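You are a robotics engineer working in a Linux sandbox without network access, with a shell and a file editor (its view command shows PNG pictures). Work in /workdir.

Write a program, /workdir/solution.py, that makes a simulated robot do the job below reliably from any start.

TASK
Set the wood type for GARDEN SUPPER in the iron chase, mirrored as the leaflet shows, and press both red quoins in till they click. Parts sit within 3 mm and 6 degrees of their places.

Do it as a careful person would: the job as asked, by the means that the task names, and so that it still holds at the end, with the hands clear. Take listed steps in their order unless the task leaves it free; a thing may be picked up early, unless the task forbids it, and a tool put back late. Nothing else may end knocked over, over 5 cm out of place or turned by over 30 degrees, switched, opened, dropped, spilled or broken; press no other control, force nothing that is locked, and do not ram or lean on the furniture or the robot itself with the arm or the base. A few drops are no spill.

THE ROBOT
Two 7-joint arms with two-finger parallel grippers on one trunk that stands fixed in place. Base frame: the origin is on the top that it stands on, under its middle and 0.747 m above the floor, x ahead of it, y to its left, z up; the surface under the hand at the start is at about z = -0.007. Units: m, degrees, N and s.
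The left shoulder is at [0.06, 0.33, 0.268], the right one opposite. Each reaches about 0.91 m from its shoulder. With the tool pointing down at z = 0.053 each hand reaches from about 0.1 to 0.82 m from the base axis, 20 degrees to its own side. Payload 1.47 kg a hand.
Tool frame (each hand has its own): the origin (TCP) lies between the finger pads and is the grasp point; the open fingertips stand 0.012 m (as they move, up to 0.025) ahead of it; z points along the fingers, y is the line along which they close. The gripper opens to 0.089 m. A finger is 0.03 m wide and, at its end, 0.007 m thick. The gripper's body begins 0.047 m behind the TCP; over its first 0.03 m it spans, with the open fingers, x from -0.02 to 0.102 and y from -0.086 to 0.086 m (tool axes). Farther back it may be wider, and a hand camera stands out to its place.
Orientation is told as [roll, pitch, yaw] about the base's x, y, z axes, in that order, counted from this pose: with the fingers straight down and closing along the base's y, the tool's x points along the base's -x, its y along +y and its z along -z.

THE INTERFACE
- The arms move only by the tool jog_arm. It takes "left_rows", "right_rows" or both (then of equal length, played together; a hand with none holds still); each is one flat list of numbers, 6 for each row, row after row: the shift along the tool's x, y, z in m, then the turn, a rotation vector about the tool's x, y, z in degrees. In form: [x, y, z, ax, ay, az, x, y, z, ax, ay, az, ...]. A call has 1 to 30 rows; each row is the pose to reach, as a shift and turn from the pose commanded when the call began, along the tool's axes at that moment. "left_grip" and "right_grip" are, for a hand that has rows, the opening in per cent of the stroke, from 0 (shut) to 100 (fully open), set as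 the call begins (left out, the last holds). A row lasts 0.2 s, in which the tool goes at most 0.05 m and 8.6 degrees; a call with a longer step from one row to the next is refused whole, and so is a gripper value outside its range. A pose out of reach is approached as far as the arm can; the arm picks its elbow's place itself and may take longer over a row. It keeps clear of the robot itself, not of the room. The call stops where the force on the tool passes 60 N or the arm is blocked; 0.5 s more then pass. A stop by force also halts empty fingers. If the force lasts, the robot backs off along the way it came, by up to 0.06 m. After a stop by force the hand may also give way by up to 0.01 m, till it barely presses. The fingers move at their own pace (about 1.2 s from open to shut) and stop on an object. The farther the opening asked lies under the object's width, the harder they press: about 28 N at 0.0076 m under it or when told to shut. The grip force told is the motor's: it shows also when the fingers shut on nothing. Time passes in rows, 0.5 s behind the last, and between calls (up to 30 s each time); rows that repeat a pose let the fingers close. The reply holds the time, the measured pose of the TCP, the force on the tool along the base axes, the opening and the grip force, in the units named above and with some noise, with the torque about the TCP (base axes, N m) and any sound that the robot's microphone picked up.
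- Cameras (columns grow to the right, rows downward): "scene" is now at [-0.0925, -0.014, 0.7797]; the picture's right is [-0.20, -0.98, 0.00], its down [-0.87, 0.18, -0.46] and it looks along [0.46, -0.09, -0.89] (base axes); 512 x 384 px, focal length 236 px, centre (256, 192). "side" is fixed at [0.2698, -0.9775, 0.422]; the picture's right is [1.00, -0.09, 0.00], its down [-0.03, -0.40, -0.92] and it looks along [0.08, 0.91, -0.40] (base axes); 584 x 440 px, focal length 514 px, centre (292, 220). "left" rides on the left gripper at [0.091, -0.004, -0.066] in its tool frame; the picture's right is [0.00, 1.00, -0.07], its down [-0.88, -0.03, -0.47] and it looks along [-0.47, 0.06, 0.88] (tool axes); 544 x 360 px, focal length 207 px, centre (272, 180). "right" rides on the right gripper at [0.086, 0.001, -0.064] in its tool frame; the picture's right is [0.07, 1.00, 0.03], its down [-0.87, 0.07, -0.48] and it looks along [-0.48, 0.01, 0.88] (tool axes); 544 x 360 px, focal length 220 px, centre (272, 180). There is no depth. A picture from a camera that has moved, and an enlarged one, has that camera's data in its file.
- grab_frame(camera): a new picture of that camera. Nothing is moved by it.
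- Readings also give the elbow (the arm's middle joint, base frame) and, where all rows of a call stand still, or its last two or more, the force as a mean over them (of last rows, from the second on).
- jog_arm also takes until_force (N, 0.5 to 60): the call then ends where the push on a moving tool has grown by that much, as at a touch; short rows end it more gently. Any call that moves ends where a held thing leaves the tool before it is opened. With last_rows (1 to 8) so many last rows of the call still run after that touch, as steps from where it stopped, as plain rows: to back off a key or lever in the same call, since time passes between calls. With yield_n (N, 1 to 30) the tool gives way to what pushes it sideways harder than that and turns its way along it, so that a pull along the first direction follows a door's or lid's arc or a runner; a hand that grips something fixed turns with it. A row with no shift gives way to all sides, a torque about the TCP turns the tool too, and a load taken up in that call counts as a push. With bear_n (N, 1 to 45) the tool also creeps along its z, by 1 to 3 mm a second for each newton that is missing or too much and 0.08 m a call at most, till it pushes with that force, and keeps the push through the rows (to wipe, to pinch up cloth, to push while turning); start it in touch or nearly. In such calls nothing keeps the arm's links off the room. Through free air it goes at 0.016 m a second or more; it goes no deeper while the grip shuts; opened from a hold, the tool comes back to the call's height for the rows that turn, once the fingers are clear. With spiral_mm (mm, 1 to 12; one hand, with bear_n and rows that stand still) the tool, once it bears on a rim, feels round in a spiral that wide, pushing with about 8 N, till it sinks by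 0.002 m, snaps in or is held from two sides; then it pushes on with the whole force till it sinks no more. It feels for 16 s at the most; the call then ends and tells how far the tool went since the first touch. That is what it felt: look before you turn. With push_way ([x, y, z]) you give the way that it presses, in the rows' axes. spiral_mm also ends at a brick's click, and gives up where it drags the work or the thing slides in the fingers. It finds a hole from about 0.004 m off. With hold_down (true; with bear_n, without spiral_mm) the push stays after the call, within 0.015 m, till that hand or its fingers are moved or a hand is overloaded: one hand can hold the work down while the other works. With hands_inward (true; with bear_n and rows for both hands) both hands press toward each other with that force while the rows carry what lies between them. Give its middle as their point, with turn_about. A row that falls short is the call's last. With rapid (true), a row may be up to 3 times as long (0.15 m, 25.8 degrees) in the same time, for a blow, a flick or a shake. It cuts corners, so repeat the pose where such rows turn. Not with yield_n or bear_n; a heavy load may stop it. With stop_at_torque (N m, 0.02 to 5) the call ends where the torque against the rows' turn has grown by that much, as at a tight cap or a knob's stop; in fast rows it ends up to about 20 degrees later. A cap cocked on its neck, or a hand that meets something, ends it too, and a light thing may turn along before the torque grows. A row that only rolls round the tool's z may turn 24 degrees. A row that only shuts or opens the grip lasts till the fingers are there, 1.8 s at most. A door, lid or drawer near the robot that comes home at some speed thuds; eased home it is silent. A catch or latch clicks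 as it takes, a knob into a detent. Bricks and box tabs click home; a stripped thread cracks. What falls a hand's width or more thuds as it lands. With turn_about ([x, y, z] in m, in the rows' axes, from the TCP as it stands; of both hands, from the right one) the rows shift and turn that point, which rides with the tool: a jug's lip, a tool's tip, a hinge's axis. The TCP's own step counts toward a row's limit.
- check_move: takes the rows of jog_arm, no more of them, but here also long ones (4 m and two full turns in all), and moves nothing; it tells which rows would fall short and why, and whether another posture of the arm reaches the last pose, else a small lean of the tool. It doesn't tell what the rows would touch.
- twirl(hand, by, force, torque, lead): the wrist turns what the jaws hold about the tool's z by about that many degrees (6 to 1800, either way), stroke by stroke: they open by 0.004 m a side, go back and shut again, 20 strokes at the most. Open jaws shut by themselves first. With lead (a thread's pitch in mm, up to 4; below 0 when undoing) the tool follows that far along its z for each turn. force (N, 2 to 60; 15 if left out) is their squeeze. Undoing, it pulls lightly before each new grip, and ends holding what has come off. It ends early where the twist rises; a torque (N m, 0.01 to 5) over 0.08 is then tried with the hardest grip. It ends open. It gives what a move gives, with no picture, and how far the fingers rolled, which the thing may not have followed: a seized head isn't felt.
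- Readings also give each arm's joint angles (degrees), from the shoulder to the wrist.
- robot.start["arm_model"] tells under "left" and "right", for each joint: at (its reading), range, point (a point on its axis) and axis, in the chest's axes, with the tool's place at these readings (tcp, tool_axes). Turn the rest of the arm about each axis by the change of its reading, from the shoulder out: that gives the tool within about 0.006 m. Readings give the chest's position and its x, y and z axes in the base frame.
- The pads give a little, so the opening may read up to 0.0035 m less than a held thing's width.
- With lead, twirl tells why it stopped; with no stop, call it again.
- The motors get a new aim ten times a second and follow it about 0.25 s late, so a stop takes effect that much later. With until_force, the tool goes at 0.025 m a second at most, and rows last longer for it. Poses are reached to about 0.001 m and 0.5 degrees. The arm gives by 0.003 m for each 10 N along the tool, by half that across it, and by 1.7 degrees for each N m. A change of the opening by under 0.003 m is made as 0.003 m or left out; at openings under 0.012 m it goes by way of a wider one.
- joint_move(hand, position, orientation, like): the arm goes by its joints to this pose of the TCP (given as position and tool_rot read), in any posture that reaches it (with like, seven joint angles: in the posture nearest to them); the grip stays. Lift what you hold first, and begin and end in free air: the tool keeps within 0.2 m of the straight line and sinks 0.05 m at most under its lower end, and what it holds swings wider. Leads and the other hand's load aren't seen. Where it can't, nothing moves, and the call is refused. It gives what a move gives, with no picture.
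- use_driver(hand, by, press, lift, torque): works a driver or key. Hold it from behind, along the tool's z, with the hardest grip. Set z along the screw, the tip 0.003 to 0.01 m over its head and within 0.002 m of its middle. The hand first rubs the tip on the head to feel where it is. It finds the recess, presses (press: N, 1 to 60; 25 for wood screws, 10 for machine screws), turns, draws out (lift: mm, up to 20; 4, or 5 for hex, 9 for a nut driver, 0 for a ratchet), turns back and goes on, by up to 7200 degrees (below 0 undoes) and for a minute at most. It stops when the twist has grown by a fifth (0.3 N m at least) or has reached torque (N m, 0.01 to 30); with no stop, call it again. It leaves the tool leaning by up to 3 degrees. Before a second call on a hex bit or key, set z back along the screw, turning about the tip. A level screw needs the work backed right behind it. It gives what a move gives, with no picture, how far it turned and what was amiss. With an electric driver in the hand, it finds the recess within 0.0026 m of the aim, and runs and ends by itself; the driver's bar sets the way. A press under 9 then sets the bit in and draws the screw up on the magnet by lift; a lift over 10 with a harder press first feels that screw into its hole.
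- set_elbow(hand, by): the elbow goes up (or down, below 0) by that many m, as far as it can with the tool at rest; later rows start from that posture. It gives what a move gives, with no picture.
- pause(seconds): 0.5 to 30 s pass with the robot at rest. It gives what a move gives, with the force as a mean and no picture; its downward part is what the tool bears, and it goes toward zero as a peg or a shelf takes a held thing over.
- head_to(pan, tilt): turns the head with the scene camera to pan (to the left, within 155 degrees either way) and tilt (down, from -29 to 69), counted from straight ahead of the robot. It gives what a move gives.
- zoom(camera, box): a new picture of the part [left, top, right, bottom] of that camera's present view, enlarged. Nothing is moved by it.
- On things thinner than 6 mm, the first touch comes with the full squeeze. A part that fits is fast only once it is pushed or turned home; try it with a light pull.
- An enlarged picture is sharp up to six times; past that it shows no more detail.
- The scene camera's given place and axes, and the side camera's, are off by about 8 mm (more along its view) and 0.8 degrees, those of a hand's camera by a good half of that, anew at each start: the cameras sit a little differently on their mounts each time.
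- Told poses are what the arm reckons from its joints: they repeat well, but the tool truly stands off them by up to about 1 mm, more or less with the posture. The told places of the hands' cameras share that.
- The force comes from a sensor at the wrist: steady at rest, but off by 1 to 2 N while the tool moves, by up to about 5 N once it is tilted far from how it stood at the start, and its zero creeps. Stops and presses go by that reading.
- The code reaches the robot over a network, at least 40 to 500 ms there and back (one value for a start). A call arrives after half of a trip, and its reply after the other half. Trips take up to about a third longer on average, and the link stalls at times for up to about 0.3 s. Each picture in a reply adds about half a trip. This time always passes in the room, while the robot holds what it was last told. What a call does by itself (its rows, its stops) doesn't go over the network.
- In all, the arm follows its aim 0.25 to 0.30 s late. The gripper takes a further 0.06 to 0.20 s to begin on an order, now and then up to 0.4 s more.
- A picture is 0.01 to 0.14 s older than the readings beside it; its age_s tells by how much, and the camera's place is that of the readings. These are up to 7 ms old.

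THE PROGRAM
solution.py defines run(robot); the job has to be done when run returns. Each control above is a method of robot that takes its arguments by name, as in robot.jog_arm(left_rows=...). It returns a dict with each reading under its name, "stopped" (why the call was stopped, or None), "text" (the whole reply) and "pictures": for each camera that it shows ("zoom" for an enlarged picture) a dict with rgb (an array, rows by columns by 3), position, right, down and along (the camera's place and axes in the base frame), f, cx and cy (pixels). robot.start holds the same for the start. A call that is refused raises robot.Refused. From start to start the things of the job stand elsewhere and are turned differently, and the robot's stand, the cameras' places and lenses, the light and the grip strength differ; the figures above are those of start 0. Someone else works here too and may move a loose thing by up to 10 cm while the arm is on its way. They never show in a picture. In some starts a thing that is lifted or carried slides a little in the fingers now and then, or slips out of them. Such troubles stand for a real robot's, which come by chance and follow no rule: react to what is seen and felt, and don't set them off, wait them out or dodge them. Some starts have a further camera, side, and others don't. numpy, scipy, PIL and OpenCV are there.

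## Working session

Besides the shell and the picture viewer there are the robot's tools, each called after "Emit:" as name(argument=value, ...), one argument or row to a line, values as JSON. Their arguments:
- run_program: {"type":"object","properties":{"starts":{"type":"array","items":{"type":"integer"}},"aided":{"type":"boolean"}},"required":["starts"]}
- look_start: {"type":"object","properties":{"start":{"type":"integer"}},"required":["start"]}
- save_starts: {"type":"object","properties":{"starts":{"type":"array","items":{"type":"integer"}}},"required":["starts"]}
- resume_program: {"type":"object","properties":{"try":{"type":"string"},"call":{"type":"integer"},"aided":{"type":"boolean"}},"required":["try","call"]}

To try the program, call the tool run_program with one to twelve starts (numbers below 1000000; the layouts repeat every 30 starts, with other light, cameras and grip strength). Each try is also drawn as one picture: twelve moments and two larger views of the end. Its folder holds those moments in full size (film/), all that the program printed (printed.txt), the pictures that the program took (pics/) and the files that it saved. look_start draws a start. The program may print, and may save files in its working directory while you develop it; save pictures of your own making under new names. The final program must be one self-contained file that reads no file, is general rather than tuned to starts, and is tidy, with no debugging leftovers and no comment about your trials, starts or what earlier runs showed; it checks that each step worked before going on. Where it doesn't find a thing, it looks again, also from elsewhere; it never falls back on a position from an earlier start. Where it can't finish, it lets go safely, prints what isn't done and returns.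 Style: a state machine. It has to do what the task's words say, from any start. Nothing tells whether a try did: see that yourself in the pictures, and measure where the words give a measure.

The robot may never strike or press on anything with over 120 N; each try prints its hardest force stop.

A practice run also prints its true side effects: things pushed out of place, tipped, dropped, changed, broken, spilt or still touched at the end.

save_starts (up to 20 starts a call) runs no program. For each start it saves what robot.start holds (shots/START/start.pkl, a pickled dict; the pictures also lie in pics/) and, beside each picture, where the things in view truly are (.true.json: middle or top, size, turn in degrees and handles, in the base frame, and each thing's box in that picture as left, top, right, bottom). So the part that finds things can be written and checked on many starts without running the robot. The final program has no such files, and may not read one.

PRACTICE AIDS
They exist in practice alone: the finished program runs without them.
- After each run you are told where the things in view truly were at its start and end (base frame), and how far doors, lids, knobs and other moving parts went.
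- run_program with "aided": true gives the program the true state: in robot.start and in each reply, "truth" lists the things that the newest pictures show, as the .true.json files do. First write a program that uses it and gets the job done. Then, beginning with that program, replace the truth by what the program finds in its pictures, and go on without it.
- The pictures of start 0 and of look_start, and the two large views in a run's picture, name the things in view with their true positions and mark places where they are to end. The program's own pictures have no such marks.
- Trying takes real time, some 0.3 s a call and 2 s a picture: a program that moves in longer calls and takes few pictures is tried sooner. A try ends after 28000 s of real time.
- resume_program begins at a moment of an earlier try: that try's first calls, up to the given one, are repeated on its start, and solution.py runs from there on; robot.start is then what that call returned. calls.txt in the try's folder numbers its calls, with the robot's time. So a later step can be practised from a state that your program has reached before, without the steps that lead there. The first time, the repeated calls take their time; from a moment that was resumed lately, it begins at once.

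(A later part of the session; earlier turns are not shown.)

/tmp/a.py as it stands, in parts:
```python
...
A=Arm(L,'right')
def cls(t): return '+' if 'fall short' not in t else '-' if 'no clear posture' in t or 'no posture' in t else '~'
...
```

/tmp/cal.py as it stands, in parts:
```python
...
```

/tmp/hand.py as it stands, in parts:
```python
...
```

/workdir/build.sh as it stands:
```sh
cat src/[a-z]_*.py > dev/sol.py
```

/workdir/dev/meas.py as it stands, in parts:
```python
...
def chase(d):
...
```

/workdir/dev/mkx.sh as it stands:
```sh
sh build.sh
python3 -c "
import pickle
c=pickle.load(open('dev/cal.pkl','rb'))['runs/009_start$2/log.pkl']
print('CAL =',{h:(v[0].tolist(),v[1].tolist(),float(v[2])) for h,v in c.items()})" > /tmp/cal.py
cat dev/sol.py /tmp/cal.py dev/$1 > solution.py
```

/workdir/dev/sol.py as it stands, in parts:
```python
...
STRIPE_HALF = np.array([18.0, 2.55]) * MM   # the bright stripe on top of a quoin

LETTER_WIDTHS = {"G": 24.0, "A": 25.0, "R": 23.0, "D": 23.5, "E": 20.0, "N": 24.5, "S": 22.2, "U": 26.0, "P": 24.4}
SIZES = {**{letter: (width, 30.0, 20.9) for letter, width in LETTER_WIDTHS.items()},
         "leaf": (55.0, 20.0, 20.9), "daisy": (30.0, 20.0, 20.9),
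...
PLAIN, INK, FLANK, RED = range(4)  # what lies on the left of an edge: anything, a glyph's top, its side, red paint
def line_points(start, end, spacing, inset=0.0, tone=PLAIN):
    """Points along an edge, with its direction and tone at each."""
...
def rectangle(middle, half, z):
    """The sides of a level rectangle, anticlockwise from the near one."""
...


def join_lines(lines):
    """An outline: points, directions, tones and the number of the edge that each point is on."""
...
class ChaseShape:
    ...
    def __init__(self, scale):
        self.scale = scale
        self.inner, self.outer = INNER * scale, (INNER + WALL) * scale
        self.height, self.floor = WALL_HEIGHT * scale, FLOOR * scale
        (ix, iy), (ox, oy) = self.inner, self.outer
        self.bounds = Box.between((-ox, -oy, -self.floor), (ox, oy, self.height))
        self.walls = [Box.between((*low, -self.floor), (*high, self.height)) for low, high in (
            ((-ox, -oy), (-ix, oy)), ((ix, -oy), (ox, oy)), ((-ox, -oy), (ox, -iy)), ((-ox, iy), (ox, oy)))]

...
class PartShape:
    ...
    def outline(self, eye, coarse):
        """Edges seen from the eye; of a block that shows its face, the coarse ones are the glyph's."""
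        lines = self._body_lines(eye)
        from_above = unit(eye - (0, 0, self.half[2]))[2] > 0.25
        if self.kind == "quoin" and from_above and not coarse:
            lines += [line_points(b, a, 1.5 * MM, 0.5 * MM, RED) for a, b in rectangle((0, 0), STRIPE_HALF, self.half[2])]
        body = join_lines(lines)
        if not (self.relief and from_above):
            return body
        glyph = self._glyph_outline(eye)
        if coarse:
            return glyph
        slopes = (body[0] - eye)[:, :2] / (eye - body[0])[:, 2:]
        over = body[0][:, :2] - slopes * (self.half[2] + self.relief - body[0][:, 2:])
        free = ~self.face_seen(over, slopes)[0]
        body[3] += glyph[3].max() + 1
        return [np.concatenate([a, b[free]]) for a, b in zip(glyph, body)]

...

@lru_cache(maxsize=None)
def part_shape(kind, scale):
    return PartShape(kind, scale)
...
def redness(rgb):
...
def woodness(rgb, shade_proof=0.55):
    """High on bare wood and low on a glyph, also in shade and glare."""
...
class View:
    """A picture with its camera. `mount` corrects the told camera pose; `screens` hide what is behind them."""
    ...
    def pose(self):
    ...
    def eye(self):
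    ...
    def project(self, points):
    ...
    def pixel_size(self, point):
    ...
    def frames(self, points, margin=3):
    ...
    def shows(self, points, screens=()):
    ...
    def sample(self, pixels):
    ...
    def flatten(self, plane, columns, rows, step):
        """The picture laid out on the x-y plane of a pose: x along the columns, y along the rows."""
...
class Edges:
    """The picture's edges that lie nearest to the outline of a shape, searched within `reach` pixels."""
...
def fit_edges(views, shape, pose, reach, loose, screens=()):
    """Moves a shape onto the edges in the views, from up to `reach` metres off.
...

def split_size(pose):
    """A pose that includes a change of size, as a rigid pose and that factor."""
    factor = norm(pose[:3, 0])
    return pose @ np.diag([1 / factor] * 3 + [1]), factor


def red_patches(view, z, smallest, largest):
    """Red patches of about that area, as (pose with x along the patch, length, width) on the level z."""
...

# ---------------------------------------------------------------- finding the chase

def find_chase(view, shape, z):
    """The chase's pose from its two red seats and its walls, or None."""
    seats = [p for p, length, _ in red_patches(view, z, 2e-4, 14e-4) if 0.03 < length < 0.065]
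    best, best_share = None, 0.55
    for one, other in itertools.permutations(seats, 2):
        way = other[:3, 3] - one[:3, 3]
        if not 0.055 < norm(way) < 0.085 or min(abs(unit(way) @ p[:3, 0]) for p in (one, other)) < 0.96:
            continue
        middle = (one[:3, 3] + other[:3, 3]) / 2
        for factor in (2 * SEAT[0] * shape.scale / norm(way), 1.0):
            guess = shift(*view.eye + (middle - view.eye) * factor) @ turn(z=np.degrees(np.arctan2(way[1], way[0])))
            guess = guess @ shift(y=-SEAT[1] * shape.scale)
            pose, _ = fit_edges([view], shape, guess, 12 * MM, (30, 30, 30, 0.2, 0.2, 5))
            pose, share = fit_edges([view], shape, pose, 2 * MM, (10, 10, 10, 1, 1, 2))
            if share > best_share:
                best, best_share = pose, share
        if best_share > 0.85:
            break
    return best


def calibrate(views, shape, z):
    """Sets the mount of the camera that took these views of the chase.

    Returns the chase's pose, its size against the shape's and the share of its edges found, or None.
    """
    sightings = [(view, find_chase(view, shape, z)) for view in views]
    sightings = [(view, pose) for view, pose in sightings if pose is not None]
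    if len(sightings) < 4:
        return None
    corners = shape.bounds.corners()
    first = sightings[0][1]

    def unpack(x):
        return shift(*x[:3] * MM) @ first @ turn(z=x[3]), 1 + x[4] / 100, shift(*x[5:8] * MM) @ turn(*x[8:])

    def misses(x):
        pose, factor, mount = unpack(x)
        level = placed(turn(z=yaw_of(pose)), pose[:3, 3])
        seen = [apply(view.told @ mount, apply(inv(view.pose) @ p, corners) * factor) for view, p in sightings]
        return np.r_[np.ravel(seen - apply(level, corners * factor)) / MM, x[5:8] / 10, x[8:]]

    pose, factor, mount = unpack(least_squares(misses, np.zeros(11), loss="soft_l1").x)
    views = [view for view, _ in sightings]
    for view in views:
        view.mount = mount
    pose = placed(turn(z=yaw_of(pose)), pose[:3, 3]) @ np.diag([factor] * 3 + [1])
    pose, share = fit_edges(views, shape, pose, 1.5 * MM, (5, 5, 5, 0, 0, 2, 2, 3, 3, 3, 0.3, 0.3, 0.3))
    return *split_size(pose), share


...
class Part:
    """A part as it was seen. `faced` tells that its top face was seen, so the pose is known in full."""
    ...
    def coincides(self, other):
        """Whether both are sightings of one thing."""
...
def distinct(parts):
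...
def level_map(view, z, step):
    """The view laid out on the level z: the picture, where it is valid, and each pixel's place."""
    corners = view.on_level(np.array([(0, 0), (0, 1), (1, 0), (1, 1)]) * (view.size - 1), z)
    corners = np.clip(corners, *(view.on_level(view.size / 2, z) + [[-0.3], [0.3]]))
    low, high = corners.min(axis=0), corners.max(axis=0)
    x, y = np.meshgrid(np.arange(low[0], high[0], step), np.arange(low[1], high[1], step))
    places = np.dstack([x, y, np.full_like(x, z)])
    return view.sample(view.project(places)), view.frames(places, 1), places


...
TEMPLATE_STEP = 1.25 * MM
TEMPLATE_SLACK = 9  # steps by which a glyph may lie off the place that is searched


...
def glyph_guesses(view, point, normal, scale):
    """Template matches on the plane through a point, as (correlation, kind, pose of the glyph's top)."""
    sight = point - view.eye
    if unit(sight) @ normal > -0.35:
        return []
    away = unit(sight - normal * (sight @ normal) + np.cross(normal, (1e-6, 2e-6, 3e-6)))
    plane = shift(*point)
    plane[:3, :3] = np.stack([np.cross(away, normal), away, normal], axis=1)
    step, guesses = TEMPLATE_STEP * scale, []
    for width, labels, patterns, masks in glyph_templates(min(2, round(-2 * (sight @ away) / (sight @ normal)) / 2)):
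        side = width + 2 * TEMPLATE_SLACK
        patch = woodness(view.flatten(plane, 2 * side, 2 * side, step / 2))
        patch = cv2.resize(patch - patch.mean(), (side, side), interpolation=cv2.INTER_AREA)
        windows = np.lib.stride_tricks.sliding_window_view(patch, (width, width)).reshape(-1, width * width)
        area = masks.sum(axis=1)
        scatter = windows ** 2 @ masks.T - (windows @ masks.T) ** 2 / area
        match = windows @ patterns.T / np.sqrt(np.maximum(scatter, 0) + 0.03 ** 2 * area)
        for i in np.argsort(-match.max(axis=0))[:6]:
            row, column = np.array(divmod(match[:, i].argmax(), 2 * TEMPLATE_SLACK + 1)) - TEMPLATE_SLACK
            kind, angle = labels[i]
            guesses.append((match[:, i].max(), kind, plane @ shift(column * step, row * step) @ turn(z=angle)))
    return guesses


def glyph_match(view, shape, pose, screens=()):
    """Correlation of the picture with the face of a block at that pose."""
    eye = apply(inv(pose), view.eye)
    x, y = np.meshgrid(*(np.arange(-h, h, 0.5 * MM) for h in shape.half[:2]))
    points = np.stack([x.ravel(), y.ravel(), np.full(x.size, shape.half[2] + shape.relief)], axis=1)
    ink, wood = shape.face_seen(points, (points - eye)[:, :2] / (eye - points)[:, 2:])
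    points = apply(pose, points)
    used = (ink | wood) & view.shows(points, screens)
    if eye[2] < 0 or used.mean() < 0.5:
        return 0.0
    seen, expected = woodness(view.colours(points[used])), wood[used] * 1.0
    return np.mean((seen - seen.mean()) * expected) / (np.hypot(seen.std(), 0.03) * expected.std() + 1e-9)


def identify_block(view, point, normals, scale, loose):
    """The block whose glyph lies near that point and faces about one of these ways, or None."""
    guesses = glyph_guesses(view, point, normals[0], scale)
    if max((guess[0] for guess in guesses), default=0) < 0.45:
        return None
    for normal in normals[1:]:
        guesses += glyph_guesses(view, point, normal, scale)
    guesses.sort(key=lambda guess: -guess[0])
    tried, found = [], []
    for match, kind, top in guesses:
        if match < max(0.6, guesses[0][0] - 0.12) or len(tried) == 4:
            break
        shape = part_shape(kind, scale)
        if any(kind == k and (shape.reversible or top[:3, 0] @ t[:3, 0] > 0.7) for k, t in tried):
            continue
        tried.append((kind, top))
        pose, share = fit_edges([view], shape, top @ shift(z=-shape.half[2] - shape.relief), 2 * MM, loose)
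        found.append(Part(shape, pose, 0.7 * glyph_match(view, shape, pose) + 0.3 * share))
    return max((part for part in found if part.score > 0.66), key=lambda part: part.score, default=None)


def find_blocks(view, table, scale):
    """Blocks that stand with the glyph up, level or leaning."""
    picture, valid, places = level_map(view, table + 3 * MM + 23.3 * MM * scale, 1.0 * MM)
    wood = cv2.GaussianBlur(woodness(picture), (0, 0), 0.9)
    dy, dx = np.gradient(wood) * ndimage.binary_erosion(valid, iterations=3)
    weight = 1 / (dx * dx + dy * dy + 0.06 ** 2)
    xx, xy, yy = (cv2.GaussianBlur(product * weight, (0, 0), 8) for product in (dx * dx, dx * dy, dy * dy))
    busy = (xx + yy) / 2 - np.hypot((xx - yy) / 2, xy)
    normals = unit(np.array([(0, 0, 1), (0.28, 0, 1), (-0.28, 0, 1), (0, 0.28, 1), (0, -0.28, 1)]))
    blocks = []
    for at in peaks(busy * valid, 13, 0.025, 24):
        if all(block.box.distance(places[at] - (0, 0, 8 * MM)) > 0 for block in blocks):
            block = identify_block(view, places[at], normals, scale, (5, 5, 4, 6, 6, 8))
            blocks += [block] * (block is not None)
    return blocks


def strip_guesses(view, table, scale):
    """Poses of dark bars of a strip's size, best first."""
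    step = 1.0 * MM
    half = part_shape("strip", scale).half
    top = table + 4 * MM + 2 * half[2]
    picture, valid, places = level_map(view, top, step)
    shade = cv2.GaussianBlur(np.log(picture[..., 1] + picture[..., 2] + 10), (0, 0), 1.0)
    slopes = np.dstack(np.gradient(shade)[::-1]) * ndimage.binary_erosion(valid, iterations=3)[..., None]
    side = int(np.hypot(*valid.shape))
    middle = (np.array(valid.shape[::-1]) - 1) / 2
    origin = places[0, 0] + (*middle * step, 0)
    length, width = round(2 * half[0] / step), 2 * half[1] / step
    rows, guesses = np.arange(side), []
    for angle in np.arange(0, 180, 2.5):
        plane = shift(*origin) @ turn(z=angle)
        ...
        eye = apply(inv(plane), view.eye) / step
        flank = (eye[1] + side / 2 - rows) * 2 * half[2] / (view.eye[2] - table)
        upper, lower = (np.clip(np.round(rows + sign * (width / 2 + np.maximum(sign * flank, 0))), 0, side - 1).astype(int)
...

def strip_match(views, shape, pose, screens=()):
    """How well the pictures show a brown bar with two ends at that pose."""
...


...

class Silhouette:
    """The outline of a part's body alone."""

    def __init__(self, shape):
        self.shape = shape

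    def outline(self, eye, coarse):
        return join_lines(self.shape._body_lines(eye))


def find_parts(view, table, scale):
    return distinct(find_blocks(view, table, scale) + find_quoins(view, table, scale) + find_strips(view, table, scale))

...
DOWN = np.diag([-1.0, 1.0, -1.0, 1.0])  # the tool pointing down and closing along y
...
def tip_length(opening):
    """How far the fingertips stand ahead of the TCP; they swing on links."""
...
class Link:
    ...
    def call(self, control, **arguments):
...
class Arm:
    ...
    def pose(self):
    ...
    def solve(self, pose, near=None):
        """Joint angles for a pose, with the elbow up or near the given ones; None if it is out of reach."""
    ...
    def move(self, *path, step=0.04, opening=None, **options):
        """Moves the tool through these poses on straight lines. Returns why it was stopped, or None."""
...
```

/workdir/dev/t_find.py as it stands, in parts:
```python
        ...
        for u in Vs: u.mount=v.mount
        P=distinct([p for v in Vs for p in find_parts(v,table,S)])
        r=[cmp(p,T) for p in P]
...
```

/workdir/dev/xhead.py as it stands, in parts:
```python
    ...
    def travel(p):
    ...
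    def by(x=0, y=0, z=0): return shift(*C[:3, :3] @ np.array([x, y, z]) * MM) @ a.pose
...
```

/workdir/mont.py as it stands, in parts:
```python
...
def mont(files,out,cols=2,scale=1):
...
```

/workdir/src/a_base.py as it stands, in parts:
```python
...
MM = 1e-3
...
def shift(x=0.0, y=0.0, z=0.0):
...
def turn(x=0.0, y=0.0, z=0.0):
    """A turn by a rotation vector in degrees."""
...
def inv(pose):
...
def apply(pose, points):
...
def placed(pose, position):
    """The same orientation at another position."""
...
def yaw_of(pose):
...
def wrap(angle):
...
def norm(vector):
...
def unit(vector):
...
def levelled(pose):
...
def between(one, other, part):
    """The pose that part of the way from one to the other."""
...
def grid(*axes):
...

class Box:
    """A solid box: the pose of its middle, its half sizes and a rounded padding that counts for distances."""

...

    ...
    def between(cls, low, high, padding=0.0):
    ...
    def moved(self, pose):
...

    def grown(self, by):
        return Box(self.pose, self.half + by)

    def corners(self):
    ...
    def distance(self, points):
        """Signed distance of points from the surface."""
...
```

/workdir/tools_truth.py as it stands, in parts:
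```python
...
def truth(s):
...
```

```bash
cd /workdir && cat > /tmp/b.py <<'EOF'
exec(open('/tmp/a.py').read().split("fx=")[0])
np.set_printoptions(precision=0,suppress=True)
k=0
sl=A.slack
for mode,p,l,r,t in res:
    A.slack=sl
    if mode==0 and cls(t)=='+' and A.solve(p) is None and k<14:
        A.slack=lambda q:10
        print(l,round(r,3),A.solve(p));k+=1
EOF
python3 /tmp/b.py | tail -14
```

```text
0 0.187 [ -3. -35.   0. 186.  -0.  30.  14.]
60 0.104 [-12.  20.   0. 148.  -2.  73. 179.]
0 0.195 [ -11.  -32.    0.  184.   -0.   28. -173.]
60 0.132 [-24.  23.   0. 142.  -2.  76. 179.]
30 0.147 [  52.   -8.    0.  165.    3.   53. -178.]
60 0.189 [  1.  27.   0. 133. -13.  79. 175.]
30 0.11 [ 73. -16.   0. 173.  -5.  53. 176.]
60 0.152 [ -11.   22.    0.  143.   16.   74. -175.]
0 0.196 [-57. -32.   0. 184.  -0.  28.   2.]
15 0.131 [ 75. -39.   0. 185. -12.  47. -26.]
30 0.15 [ 80.  -8.   0. 165.  -8.  53. 174.]
45 0.133 [  25.    5.    0.  158.   13.   62. -174.]
30 0.119 [ 44. -14.   0. 171.  -6.  53. 175.]
45 0.147 [ 55.   9.   0. 152.  -2.  65. 179.]
```

```bash
cd /workdir && python3 - <<'EOF'
head=open('dev/xhead.py').read()
body='''
    travel(C @ shift(0, -CH.outer[1] - .022, .1) @ DOWN); a.move(a.pose, opening=.004)
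    L = tip_length(a.opening)
    for yaw, depths in ((0, (5, 7, 8, 9, 11, 14, 18)), (30, (5, 10, 18)), (50, (5, 10, 18)), (90, (5, 10, 18)), (180, (5, 7, 8, 9, 11, 18))):
      p = C @ shift(.02, -CH.outer[1] - .030, CH.height + L + .01) @ turn(z=-yaw) @ DOWN
      a.move(placed(a.pose, p[:3, 3])); travel(p)
      for depth in depths:
        p = C @ shift(.02, -CH.outer[1] - .030, CH.height + L - depth * MM) @ turn(z=-yaw) @ DOWN
        a.move(p); a.move(p); st = a.move(by(y=24), step=.001, until_force=1.5)
        q = apply(inv(C), a.pose[:3, 3]); print(yaw, 'depth', round((CH.height + L - q[2]) * 1e3, 1), 'thick', round((-CH.outer[1] - q[1] - a.opening / 2 * abs(np.cos(np.radians(yaw)))) * 1e3, 1), a.force, bool(st))
        a.move(by(y=-12))
    a.move(by(z=100))
    r = link.call('check_move', right_rows=np.ravel([[0,0,0,0,0,float(wrap(-20*k))] for k in range(1,12)]).tolist()); print(r['text'], a.joints)
    r = link.call('jog_arm', right_rows=np.ravel([[0,0,-.001*k,0,0,float(wrap(-8*k))] for k in range(1,28)]).tolist()); print(r['stopped'], a.joints, list(r))
'''
open('dev/x5.py','w').write(head+body)
EOF
sh dev/mkx.sh x5.py 0
```

```text
(no output)
```

Emit:
run_program(
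  starts=[0],
  aided=true,
)

```text
start 0: the program ran to its end; ended at 212 s after 107 calls; force stops 0; side effects: none; picture: runs/015_start0/film.png
truly, at the start (base frame, m): iron chase middle [0.337, -0.085, 0.003], turned -89.0 degrees; letter g block middle [0.144, -0.077, 0.005], turned -43.0 degrees; letter a block middle [0.493, -0.171, 0.005], turned 142.0 degrees; letter r block middle [0.255, 0.049, 0.005], turned -20.0 degrees; letter d block middle [0.414, -0.443, 0.011], turned -99.0 degrees; letter e block middle [0.394, 0.234, 0.011], turned 82.0 degrees; letter n block middle [0.193, -0.163, 0.005], turned -107.0 degrees; spacing strip middle [0.354, -0.338, 0.005], turned 129.0 degrees; leaf block middle [0.493, -0.039, 0.005], turned 1.0 degrees; daisy block middle [0.167, -0.215, 0.005], turned 157.0 degrees; leaf block middle [0.331, 0.324, 0.011], turned -38.0 degrees; spacing strip middle [0.314, -0.389, 0.005], turned 142.0 degrees; letter s block middle [0.474, 0.081, 0.011], turned -146.0 degrees; letter u block middle [0.11, 0.08, 0.005], turned -3.0 degrees; letter p block middle [0.527, -0.383, 0.008], turned -85.0 degrees; letter p block middle [0.394, 0.177, 0.011], turned 101.0 degrees
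truly, at the end (base frame, m): iron chase middle [0.337, -0.085, 0.003], turned -89.0 degrees; letter g block middle [0.144, -0.077, 0.005], turned -43.0 degrees; letter a block middle [0.493, -0.171, 0.005], turned 142.0 degrees; letter r block middle [0.255, 0.049, 0.005], turned -20.0 degrees; letter d block middle [0.414, -0.443, 0.011], turned -99.0 degrees; letter e block middle [0.394, 0.234, 0.011], turned 82.0 degrees; letter n block middle [0.193, -0.163, 0.005], turned -107.0 degrees; spacing strip middle [0.354, -0.338, 0.005], turned 129.0 degrees; leaf block middle [0.493, -0.039, 0.005], turned 1.0 degrees; daisy block middle [0.167, -0.215, 0.005], turned 157.0 degrees; leaf block middle [0.331, 0.324, 0.011], turned -38.0 degrees; spacing strip middle [0.314, -0.389, 0.005], turned 142.0 degrees; letter s block middle [0.474, 0.081, 0.011], turned -146.0 degrees; letter u block middle [0.11, 0.08, 0.005], turned -3.0 degrees; letter p block middle [0.527, -0.383, 0.008], turned -85.0 degrees; letter p block middle [0.394, 0.177, 0.011], turned 101.0 degrees
.3   0.  161.8  -0.   40.5 -34.7] [-1.5 -0.8 -1.3] [ 0.1 -0.1  0.1] None 11.7
travel [  9.9 -22.   53.  166.5  34.9  31.9 -60.2] [ 54.7 -15.2   0.  168.3  -0.   26.9 -35.7] [ 1.  -0.3  0.1] [0.1 0.2 0.1] None 17.9
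0 depth 5.3 thick 7.4 [-0.9 -0.2  0.2] True
0 depth 7.6 thick 13.9 [-1.2  0.2  0.1] True
0 depth 8.9 thick 13.9 [-0.8  0.1  0.5] True
0 depth 9.6 thick 14.0 [-0.7 -0.1  0.1] True
0 depth 11.5 thick 14.0 [-1.   0.   0.9] True
0 depth 14.2 thick 14.0 [-1.   0.3  0.2] True
0 depth 18.6 thick 14.1 [-1.   0.6  0.3] True
travel [  7.2 -22.8  56.1 165.9  36.5  33.  -31.2] [ 54.7 -15.2   0.  168.3  -0.   26.9  -5.7] [0.3 0.7 0.1] [ 0.2 -0.4  0. ] None 75.8
30 depth 4.9 thick 14.1 [-0.9  0.2  0.1] True
30 depth 10.2 thick 15.6 [-0.6  0.7  0.4] True
30 depth 17.8 thick 15.9 [-1.   0.8  0.2] True
travel [  4.7 -24.7  59.6 165.9  40.2  34.  -13.7] [ 54.7 -15.2   0.  168.3  -0.   26.9  14.3] [0.2 0.3 0.1] [ 0.  -0.1  0. ] None 101.7
50 depth 4.6 thick 16.3 [-0.4  0.3  0.6] True
50 depth 10.3 thick 16.4 [-1.1  0.7  0.2] True
50 depth 18.3 thick 16.2 [-0.7  0.6  0.2] True
travel [ -1.  -29.3  66.4 165.1  46.7  37.6  21.8] [ 54.7 -15.2   0.  168.3  -0.   26.9  54.3] [ 0.4 -0.2  0.4] [-0.3  0.1  0. ] None 127.3
90 depth 5.1 thick 15.0 [-0.1  0.4  0.3] True
90 depth 10.4 thick 14.9 [-0.5  0.4  0.7] True
90 depth 19.0 thick 14.9 [-0.4  0.9  0.4] True
travel [ -6.9 -35.   72.5 163.7  54.   43.  106.1] [ 54.7 -15.2   0.  168.3  -0.   26.9 144.3] [ 0.6 -0.2 -0.1] [-0.6  0.2  0.1] None 156.4
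180 depth 5.0 thick 7.2 [-1.1  0.7  0.4] True
180 depth 7.7 thick 13.7 [-1.2  0.7  0.1] True
180 depth 7.8 thick 13.9 [0.  0.5 0.6] True
180 depth 9.2 thick 14.0 [-0.8  0.5  0.3] True
180 depth 11.3 thick 13.8 [-0.1  0.5  0.5] True
180 depth 18.1 thick 14.0 [-0.3  0.5  0.4] True
right hand would fall short: row 10, 11 (row 10: joint 2, 7 at its end (1 is at the shoulder); short by 0.0 m and 67.0 degrees; another posture of the arm reaches the last pose) [  7.5 -44.3  49.9 161.9  39.8  57.1 113.2]
None [ 50.  -34.3   4.8 161.6   3.4  52.4 -74.9] ['stopped', 'text', 'clock', 'left_position', 'left_tool_rot', 'left_ft_force', 'left_torque', 'left_gripper_width', 'left_grasp_force', 'left_joint angles', 'left_elbow', 'right_position', 'right_tool_rot', 'right_ft_force', 'right_torque', 'right_gripper_width', 'right_grasp_force', 'right_joint angles', 'right_elbow', "right joints allow a turn about the tool's z of", 'chest position', 'chest axes', 'head pan, tilt', 'truth', 'pictures']
```

```bash
cd /workdir && python3 - <<'EOF'
s=open('src/b_shapes.py').read()
s=s.replace('''            lines += [line_points(b, a, 1.5 * MM, 0.5 * MM, RED) for a, b in rectangle((0, 0), STRIPE_HALF, self.half[2])]
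''','''            stripe = rectangle((0, 0), STRIPE_HALF * self.scale, self.half[2])
            lines += [line_points(b, a, 1.5 * MM, 0.5 * MM, RED) for a, b in stripe]
''').replace('_body_lines','body_lines')
s=s.replace('''        self.bounds = Box.between((-ox, -oy, -self.floor), (ox, oy, self.height))
''','''        self.bounds = Box.between((-ox, -oy, -self.floor), (ox, oy, self.height))
        self.plate = Box.between((-ox, -oy, -self.floor), (ox, oy, 0))
''')
s=s.replace('''@lru_cache(maxsize=None)
def part_shape''','''class Silhouette:
    """The outline of a part's body alone."""

    def __init__(self, shape):
        self.shape = shape

    def outline(self, eye, coarse):
        return join_lines(self.shape.body_lines(eye))


@lru_cache(maxsize=None)
def part_shape''')
open('src/b_shapes.py','w').write(s)

s=open('src/a_base.py').read()
s=s.replace('''class Box:''','''def resting_frames(pose):
    """The four quarter turns of a box's own axes that bring its most upward face to the top."""
    return sorted(CUBE_TURNS, key=lambda frame: -(pose @ frame)[2, 2])[:4]


CUBE_TURNS = [np.round(turn(*vector)) for vector in Rotation.create_group("O").as_rotvec(degrees=True)]


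class Box:''')
s=s.replace('''    def grown(self, by):''','''    def reframed(self, frame):
        """The same box, told in axes that differ by quarter turns."""
        return Box(self.pose @ frame, self.half @ abs(frame[:3, :3]))

    def grown(self, by):''')
open('src/a_base.py','w').write(s)

s=open('src/c_view.py').read()
s=s.replace('''def split_size(pose):''','''def outline_match(views, shape, pose, screens=()):
    """The share of a shape's edges that the pictures show; a short edge counts as much as a long one."""
    shares = []
    for view in views:
        edges = Edges(view, shape, pose, 2.5, screens)
        hits = edges.hits(max(1.0, 0.35 * MM / view.pixel_size(pose[:3, 3])))
        shares += [hits[edges.lines == line].mean() for line in set(edges.lines) if (edges.lines == line).sum() > 2]
    return sum(shares) / max(len(shares), 4 * len(views))


def edge_maps(view, point, slack):
    """How clearly each pixel lies within `slack` of an edge, for 12 directions; and the maps' scale."""
    shrink = min(1.0, view.pixel_size(point) / (0.5 * MM))
    dy, dx = np.gradient(np.log(cv2.resize(view.rgb, None, fx=shrink, fy=shrink, interpolation=cv2.INTER_AREA) + 12),
                         axis=(0, 1))
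    x, y = np.meshgrid(np.arange(-4, 5), np.arange(-4, 5))
    maps = []
    for angle in np.arange(12) * np.pi / 12:
        cos, sin = np.cos(angle), np.sin(angle)
        line = np.exp(-(x * cos + y * sin) ** 2 - (x * x + y * y) / 16)
        maps.append(norm(cv2.filter2D(dx * cos + dy * sin, -1, line / line.sum())))
    maps = np.array(maps, np.float32)
    maps = np.maximum(maps - np.roll(maps, 6, axis=0), 0) / (maps + 0.03)
    spread = np.ones((2 * int(slack * shrink / view.pixel_size(point)) + 1,) * 2)
    return np.array([(one + cv2.dilate(one, spread)) / 2 for one in maps]), shrink


def sweep(views, boxes, offsets, slack):
    """Slides boxes by the offsets. Returns, for each box and offset, how well the rim of its top lies on edges."""
    scores = np.zeros((len(boxes), len(offsets)))
    for view in views:
        maps, shrink = edge_maps(view, boxes[0].pose[:3, 3], slack)
        maps = np.pad(maps, ((0, 0), (1, 1), (1, 1)))
        moves = (offsets @ view.pose[:3, :3]).T.astype(np.float32)
        for score, box in zip(scores, boxes):
            box = box.reframed(resting_frames(box.pose)[0])
            rim = [line_points(a, b, np.sqrt(norm(b - a) * 0.6 * MM)) for a, b in rectangle((0, 0), box.half[:2], box.half[2])]
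            points, ways = join_lines(rim)[:2]
            along = view.project(apply(box.pose, points + ways * MM)) - view.project(apply(box.pose, points))
            directions = np.round(np.arctan2(along[:, :1], -along[:, 1:]) * 12 / np.pi).astype(int) % 12
            local = apply(inv(view.pose) @ box.pose, points).T.astype(np.float32)[:, :, None] + moves[:, None]
            columns, rows = (np.clip((local[k] / local[2] * view.focal + float(view.centre[k]) + 0.5) * shrink + 1,
                                     0, maps.shape[2 - k] - 1).astype(int) for k in (0, 1))
            score += maps[directions, rows, columns].mean(axis=0) / len(views)
    return scores


def best_places(scores, offsets, count, spacing):
    """The best (box number, offset) pairs of a sweep that lie that far from each other."""
    best, places = scores.max(axis=0), []
    while len(places) < count and best.max() > 0:
        at = best.argmax()
        places.append((scores[:, at].argmax(), offsets[at]))
        best = best * (norm(offsets - offsets[at]) > spacing)
    return places


def split_size(pose):''')
s=s.replace('''        level = placed(turn(z=yaw_of(pose)), pose[:3, 3])
''','').replace('apply(level, corners * factor)','apply(levelled(pose), corners * factor)').replace("pose = placed(turn(z=yaw_of(pose)), pose[:3, 3]) @ np.diag","pose = levelled(pose) @ np.diag")
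s=s.replace('''def find_chase(view, shape, z):''','''def find_chase(view, shape, z, contents=()):''').replace('''            pose, share = fit_edges([view], shape, pose, 2 * MM, (10, 10, 10, 1, 1, 2))
''','''            screens = [box.moved(pose) for box in contents]
            pose, share = fit_edges([view], shape, pose, 2 * MM, (10, 10, 10, 1, 1, 2), screens)
''')
s+='''

def find_leaflet(view, chase, table):
    """The pose of the middle of the leaflet's foot, with x pointing behind it, or None."""
    step, best, best_score = 3 * MM, None, 0.25
    for angle in range(-30, 31, 2):
        plane = shift(*chase[:2, 3], table) @ turn(z=angle) @ shift(0.28)
        white = np.log(view.flatten(plane, 121, 281, step).min(axis=-1) + 10)
        rise = np.tanh((np.roll(white, -2, axis=1) - np.roll(white, 2, axis=1)) / 0.5)
        behind = np.roll(cv2.dilate(white, np.ones((9, 9))), -16, axis=1) - np.roll(white, 3, axis=1)
        score = cv2.blur(np.minimum(rise, np.tanh(behind / 0.5)), (1, round(2 * LEAFLET_HALF[1] / step)),
                         borderType=cv2.BORDER_CONSTANT)[:, 4:-20]
        row, column = np.unravel_index(score.argmax(), score.shape)
        if score.max() > best_score:
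            best, best_score = plane @ shift((column - 56) * step, (row - 140) * step), score.max()
    return best
'''
s=s.replace("# ---------------------------------------------------------------- finding the chase","# ---------------------------------------------------------------- finding the chase and the leaflet")
open('src/c_view.py','w').write(s)
s=open('src/b_shapes.py').read()
s=s.replace('''
LETTER_WIDTHS =''','''LEAFLET_HALF = np.array([0.05, 0.215, 0.15])  # the leaflet, with the stand behind it
LEAFLET_LEAN = 28

LETTER_WIDTHS =''',1)
open('src/b_shapes.py','w').write(s)

s=open('src/d_find.py').read()
s=s[:s.index('def strip_match')]
s=s.replace('''TEMPLATE_SLACK = 9  # steps by which a glyph may lie off the place that is searched
''','')
s=s.replace("        side = width + 2 * TEMPLATE_SLACK\n","        slack = width // 3\n        side = width + 2 * slack\n").replace("2 * TEMPLATE_SLACK + 1)) - TEMPLATE_SLACK","2 * slack + 1)) - slack")
s=s.replace('''    seen, expected = woodness(view.colours(points[used])), wood[used] * 1.0
    return np.mean((seen - seen.mean()) * expected) / (np.hypot(seen.std(), 0.03) * expected.std() + 1e-9)
''','''    seen, expected = woodness(view.colours(points[used])), wood[used] * 1.0
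    return np.mean((seen - seen.mean()) * expected) / (np.hypot(seen.std(), 0.03) * expected.std() + 1e-9)


def fit_part(views, shape, pose, reach, loose, screens=()):
    """The part, moved onto the edges in the views and scored."""
    pose, share = fit_edges(views, shape, pose, reach, loose, screens)
    if shape.relief:
        return Part(shape, pose, 0.7 * max(glyph_match(view, shape, pose, screens) for view in views) + 0.3 * share)
    return Part(shape, pose, outline_match(views, shape, pose, screens))


def best_of(parts, least=-1.0):
    return max((part for part in parts if part is not None and part.score > least), key=lambda p: p.score, default=None)


def body_colours(views, shape, pose):
    points = apply(pose, grid((-0.85, -0.4, 0, 0.4, 0.85), (-0.6, 0.6), (-0.6, 0.6)) * shape.half)
    return np.concatenate([view.colours(points) for view in views])
''')
s=s.replace('''        pose, share = fit_edges([view], shape, top @ shift(z=-shape.half[2] - shape.relief), 2 * MM, loose)
        found.append(Part(shape, pose, 0.7 * glyph_match(view, shape, pose) + 0.3 * share))
    return max((part for part in found if part.score > 0.66), key=lambda part: part.score, default=None)
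''','''        found.append(fit_part([view], shape, top @ shift(z=-shape.half[2] - shape.relief), 2 * MM, (5, 5, 4, 6, 6, 8)))
    return best_of(found, 0.68)


def confirm_block(views, view, block):
    """A block that was found in one of the views, fitted to them all; None if they disagree."""
    shape, ray = block.shape, unit(block.pose[:3, 3] - view.eye)
    others = [other for other in views if other is not view]
    top = shift(z=shape.half[2] + shape.relief)
    square = resting_frames(block.pose)[0]
    fits = []
    for guess in (block.pose, levelled(block.pose @ top @ square) @ inv(top @ square)):
        guess = max((shift(*ray * d * MM) @ guess for d in sorted(np.arange(-15, 16, 1.5), key=abs)),
                    key=lambda pose: sum(glyph_match(other, shape, pose) for other in others))
        fits.append(fit_part(views, shape, guess, 2.5 * MM, (6, 6, 6, 12, 12, 12)))
    return best_of(fits, 0.72)
''').replace("def identify_block(view, point, normals, scale, loose):","def identify_block(view, point, normals, scale):").replace("normals, scale, (5, 5, 4, 6, 6, 8))","normals, scale)")
s=s.replace("return view.sample(view.project(places)), view.frames(places, 1), places","return view.sample(view.project(places)), view.shows(places.reshape(-1, 3)).reshape(x.shape), places")
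s=s.replace('def find_blocks(view, table, scale):','def find_blocks(view, ground, scale):').replace('level_map(view, table + 3 * MM','level_map(view, ground + 3 * MM').replace('def strip_guesses(view, table, scale):','def strip_guesses(view, ground, scale):').replace('top = table + 4 * MM','top = ground + 4 * MM').replace('(view.eye[2] - table)','(view.eye[2] - ground)')
s+='''def fit_strip(views, shape, guess, ground):
    """The strip that lies along a guess, or beside it, as the guess may be its shadow; or None."""
    stereo = len(views) > 1
    guess = placed(levelled(guess), (*guess[:2, 3], ground + shape.half[2]))
    turns = [turn(z=yaw) @ turn(y=pitch) for yaw in np.arange(-3.75, 4, 1.25) for pitch in ((-3, 0, 3) if stereo else [0])]
    offsets = grid(np.arange(-24, 25, 2), np.arange(-21, 22, 1.5), (0, 3, 6, 9) if stereo else [4]) * MM @ guess[:3, :3].T
    scores = sweep(views, [Box(guess @ one, shape.half) for one in turns], offsets, 1.0 * MM)
    loose = (3, 3, 3, 6, 6, 2) if stereo else (3, 3, 2, 1, 1, 2)
    strip = best_of(fit_part(views, shape, shift(*offset) @ guess @ turns[number], 1.5 * MM, loose)
                    for number, offset in best_places(scores, offsets, 6 if stereo else 3, 4 * MM))
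    if strip is None or strip.score < 0.5 or np.median(woodness(body_colours(views, shape, strip.pose), 1.0)) < 0.15:
        return None
    if stereo:
        rolled = fit_part(views, shape, shift(z=MM) @ strip.pose @ turn(x=90), 1.5 * MM, loose)
        return rolled if rolled.score > strip.score + 0.1 else strip
    return strip


def stripe_seen(view, shape, pose):
    """Whether the top face of a quoin at that pose shows and bears the stripe."""
    if unit(apply(inv(pose), view.eye) - (0, 0, shape.half[2]))[2] < 0.2:
        return False
    x = np.linspace(-0.8, 0.8, 15) * STRIPE_HALF[0] * shape.scale
    lanes = [np.median(redness(view.colours(apply(pose, np.c_[x, 0 * x + y * MM, 0 * x + shape.half[2]]))))
             for y in range(-7, 8)]
    return min(lanes[4:11]) < min(max(lanes[:4]), max(lanes[11:])) * 0.5


def find_quoins(views, ground, scale):
    """Quoins on any face."""
    shape, quoins = part_shape("quoin", scale), []
    rests = [turn(z=angle) @ roll for angle in (0, -20, 20) for roll in (turn(), turn(x=90))]
    for patch, length, _ in red_patches(views[0], ground + 12 * MM, 3e-4, 32e-4):
        if not 0.04 < length < 0.09 or any(quoin.box.distance(patch[:3, 3]) < 0 for quoin in quoins):
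            continue
        fits = [fit_edges(views, Silhouette(shape), patch @ rest, 6 * MM, (6, 6, 5, 6, 6, 10)) for rest in rests]
        pose, share = max(fits, key=lambda fit: fit[1])
        colours = body_colours(views, shape, pose)
        orange = np.median(colours[:, 1] - colours[:, 2]) > 0.12 * np.median(colours[:, 0])
        if share < 0.5 or orange or np.percentile(redness(colours), 70) < 0.45:
            continue
        faces = [pose @ turn(x=angle) for angle in (0, 90, 180, 270)]
        faced = best_of(fit_part(views, shape, face, 2.5 * MM, (4, 4, 4, 8, 8, 5))
                        for face in faces if any(stripe_seen(view, shape, face) for view in views))
        quoins.append(faced or Part(shape, pose, share, faced=False))
    return quoins


def find_tumbled(views, shapes, middle, radius, grounds, known):
    """A block of one of these shapes that lies near a point with its glyph to the side or down, or None."""
    rests = [(shape, turn(z=yaw) @ roll) for shape in shapes for yaw in range(0, 180, 9)
             for roll in (turn(x=90), turn(y=90), turn(x=180))]
    rests = [(shape, shift(*middle[:2], -apply(rest, shape.bounds.corners())[:, 2].min()) @ rest) for shape, rest in rests]
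    offsets = grid(*[np.arange(-radius, radius, 2.5 * MM)] * 2, grounds)
    spots = offsets + (*middle[:2], 12 * MM)
    wooden = np.mean([woodness(view.colours(spots), 1.0) > 0.35 for view in views], axis=0) > 0.6
    offsets = offsets[np.all([wooden] + [box.distance(spots) > 5 * MM for box in known], axis=0)]
    if not len(offsets):
        return None
    scores = sweep(views, [Box(pose, shape.half) for shape, pose in rests], offsets, 1.5 * MM)
    plain = []
    for number, offset in best_places(scores, offsets, 8, 5 * MM):
        shape, pose = rests[number]
        pose, _ = fit_edges(views, Silhouette(shape), shift(*offset) @ pose, 3 * MM, (4, 4, 3, 5, 5, 8))
        plain.append(Part(shape, pose, outline_match(views, Silhouette(shape), pose), faced=False))
    block = best_of(plain, 0.45)
    if block is None:
        return None
    faced = []
    for view, face in itertools.product(views, np.vstack([np.eye(3), -np.eye(3)])):
        middle = apply(block.box.pose, face * block.box.half)
        seen = identify_block(view, middle, [block.pose[:3, :3] @ face], block.shape.scale)
        faced.append(seen and confirm_block(views, view, seen))
    return best_of(faced) or block


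def find_parts(views, ground, scale, strips=()):
    """The parts in one view, or in several views of one place. `strips` are poses where to expect one."""
    parts = []
    for view in views:
        for block in find_blocks(view, ground, scale):
            if len(views) == 1:
                parts.append(block)
            elif not any(part and part.kind == block.kind and part.coincides(block) for part in parts):
                parts.append(confirm_block(views, view, block))
    parts += find_quoins(views, ground, scale)
    for guess in (*strips, *(strip_guesses(views[0], ground, scale) if len(views) == 1 else ())):
        parts.append(fit_strip(views, part_shape("strip", scale), guess, ground))
    return distinct(part for part in parts if part)
'''
open('src/d_find.py','w').write(s)
EOF
sed -i 's/find_parts(v,table,S)/find_parts([v],table,S)/g' dev/t_find.py
sh build.sh; python3 dev/t_find.py s | cut -c1-900
cat > dev/t_leaflet.py <<'EOF'
import sys,pickle;sys.path.insert(0,'dev');sys.path.insert(0,'.')
from sol import *
from tools_truth import truth
from mont import mont
ims=[]
for s in range(30):
    v=View(pickle.load(open(f'shots/{s}/start.pkl','rb'))['pictures']['scene']);c=[t for t in truth(s) if 'chase' in t['name']][0]
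    L=find_leaflet(v,shift(*c['centre']),-.005)
    im=v.rgb[:,:,::-1].astype(np.uint8).copy()
    if L is not None:
        u=v.project(apply(L,[(0,-.215,0),(0,.215,0)])).astype(int);cv2.line(im,tuple(u[0]),tuple(u[1]),(0,0,255),1)
        print(s,(L[:2,3]-c['centre'][:2]).round(2),round(yaw_of(L)),end=' | ')
    else: print(s,None)
    ims.append(im[70:200,140:380])
mont(ims,'/tmp/m.png',6)
EOF
python3 dev/t_leaflet.py
```

```text
runs/009_start0/log.pkl
  scene 24 0.95 51 missing [] min score 0.73
    quoin? 1.00 (375,-513); strip? 1.00 (438,-370); R? 0.87 (431,284); P 0.86 d(2.1,2.2,-3.9) y2 t6/0; daisy 0.85 d(-4.5,1.0,2.2) y-3 t22/0; quoin? 0.85 (384,-210) LYING; E? 0.83 (497,10); S 0.82 d(7.1,0.8,-8.6) y-4 t7/0; leaf 0.75 d(-0.2,1.9,1.7) y0 t12/0; N 0.73 d(-1.3,-1.3,4.1) y-3 t11/0; strip? 0.64 (565,460); quoin? 0.61 (281,-122) LYING; strip? 0.57 (284,380); quoin? 0.37 (281,-49)
runs/009_start13/log.pkl
  scene 23 1.0 39 missing [('E', [0.169, -0.305])] min score 0.79
    quoin? 1.00 (164,-48); quoin? 1.00 (291,-279); R? 0.87 (494,365); E? 0.87 (142,123); A 0.82 d(2.0,-0.7,-0.8) y-3 t-6/13; strip? 0.67 (592,495); strip? 0.65 (579,146); quoin? 0.63 (254,28) LYING; quoin? 0.62 (267,29) LYING; quoin? 0.61 (275,-39) LYING
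runs/009_start15/log.pkl
  scene 22 0.86 43 missing [('G', [0.154, 0.362])] min score 0.71
    quoin? 1.00 (132,-141); strip? 1.00 (495,-106); P 0.79 d(-1.4,4.1,-5.1) y4 t12/0; E? 0.78 (360,169); R? 0.77 (225,117); leaf 0.76 d(2.7,3.6,-6.8) y-0 t2/0; leaf 0.74 d(-6.3,1.2,3.8) y-0 t17/0; U 0.71 d(5.4,-5.0,-7.7) y-0 t6/0; strip? 0.61 (537,41); strip? 0.59 (542,407); strip? 0.58 (488,472); strip? 0.55 (506,-178)
runs/009_start19/log.pkl
  scene 24 1.0 35 missing [] min score 0.78
    quoin? 1.00 (451,-3); strip? 0.99 (224,-7); strip? 0.91 (460,-166); P 0.82 d(1.1,0.1,-1.5) y3 t6/0; leaf 0.82 d(-0.5,0.1,0.8) y-1 t9/0; strip? 0.81 (388,-15); P 0.81 d(-1.0,-2.4,-0.8) y-2 t9/0; N 0.78 d(-0.3,0.9,0.6) y0 t11/0; R? 0.72 (388,329); daisy? 0.69 (587,-628); strip? 0.67 (285,93); quoin? 0.65 (280,-413); strip? 0.64 (288,-70)
runs/009_start29/log.pkl
  scene 32 1.0 60 missing [('A', [0.215, -0.484]), ('leaf', [0.245, -0.416])] min score 0.71
    quoin? 1.00 (131,-235); quoin? 0.99 (227,192); strip? 0.90 (476,-339); R 0.84 d(3.0,1.8,-7.7) y2 t5/0; strip? 0.84 (407,-160); R? 0.84 (432,54); E? 0.82 (182,-149); strip? 0.77 (366,-224); strip? 0.72 (626,47); strip? 0.69 (578,-251); strip? 0.69 (550,-22); strip? 0.68 (257,-167); strip? 0.66 (292,-95); strip? 0.66 (529,446); strip? 0.65 (568,-88); quoin? 0.64 (587,-71) LYING; strip? 0.61 (-58,59); strip? 0.58 (520,420); strip? 0.55 (626,287); strip? 0.54 (545,333)
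runs/009_start6/log.pkl
  scene 29 1.0 44 missing [] min score 0.72
    quoin? 1.00 (456,-136); strip? 0.98 (352,-2); strip? 0.91 (331,-358); quoin? 0.86 (436,-280); strip? 0.81 (268,51); R? 0.81 (411,380); E? 0.81 (296,186); strip? 0.80 (376,143); A 0.79 d(3.6,-0.3,-3.9) y-4 t8/0; D 0.75 d(0.4,2.8,-1.0) y5 t14/0; R 0.72 d(2.2,0.5,0.0) y2 t12/0; strip? 0.62 (415,83); quoin? 0.61 (292,107) LYING; quoin? 0.61 (289,41) LYING; strip? 0.58 (537,-75); strip? 0.58 (439,550); strip? 0.52 (557,-218)
0 [ 0.25 -0.  ] -2 | 1 [0.23 0.02] 2 | 2 [ 0.2  -0.02] -6 | 3 [0.23 0.02] 4 | 4 [ 0.18 -0.19] -2 | 5 [ 0.25 -0.02] -4 | 6 [ 0.23 -0.01] -8 | 7 [ 0.18 -0.02] 2 | 8 [ 0.23 -0.01] -2 | 9 [ 0.22 -0.03] -6 | 10 [ 0.23 -0.04] -2 | 11 [0.24 0.05] 6 | 12 [ 0.21 -0.09] 0 | 13 [0.23 0.03] 0 | 14 [0.2  0.21] 0 | 15 [ 0.22 -0.15] -8 | 16 [ 0.21 -0.19] 2 | 17 [0.25 0.02] 0 | 18 [ 0.23 -0.05] 0 | 19 [ 0.23 -0.  ] -4 | 20 [ 0.25 -0.01] 4 | 21 [0.24 0.  ] 4 | 22 [ 0.22 -0.14] -8 | 23 [0.23 0.  ] -2 | 24 [ 0.23 -0.13] -4 | 25 [0.27 0.08] -6 | 26 [0.22 0.03] 6 | 27 [ 0.2  -0.21] -2 | 28 [0.22 0.01] 2 | 29 [ 0.23 -0.  ] 6 | 
```

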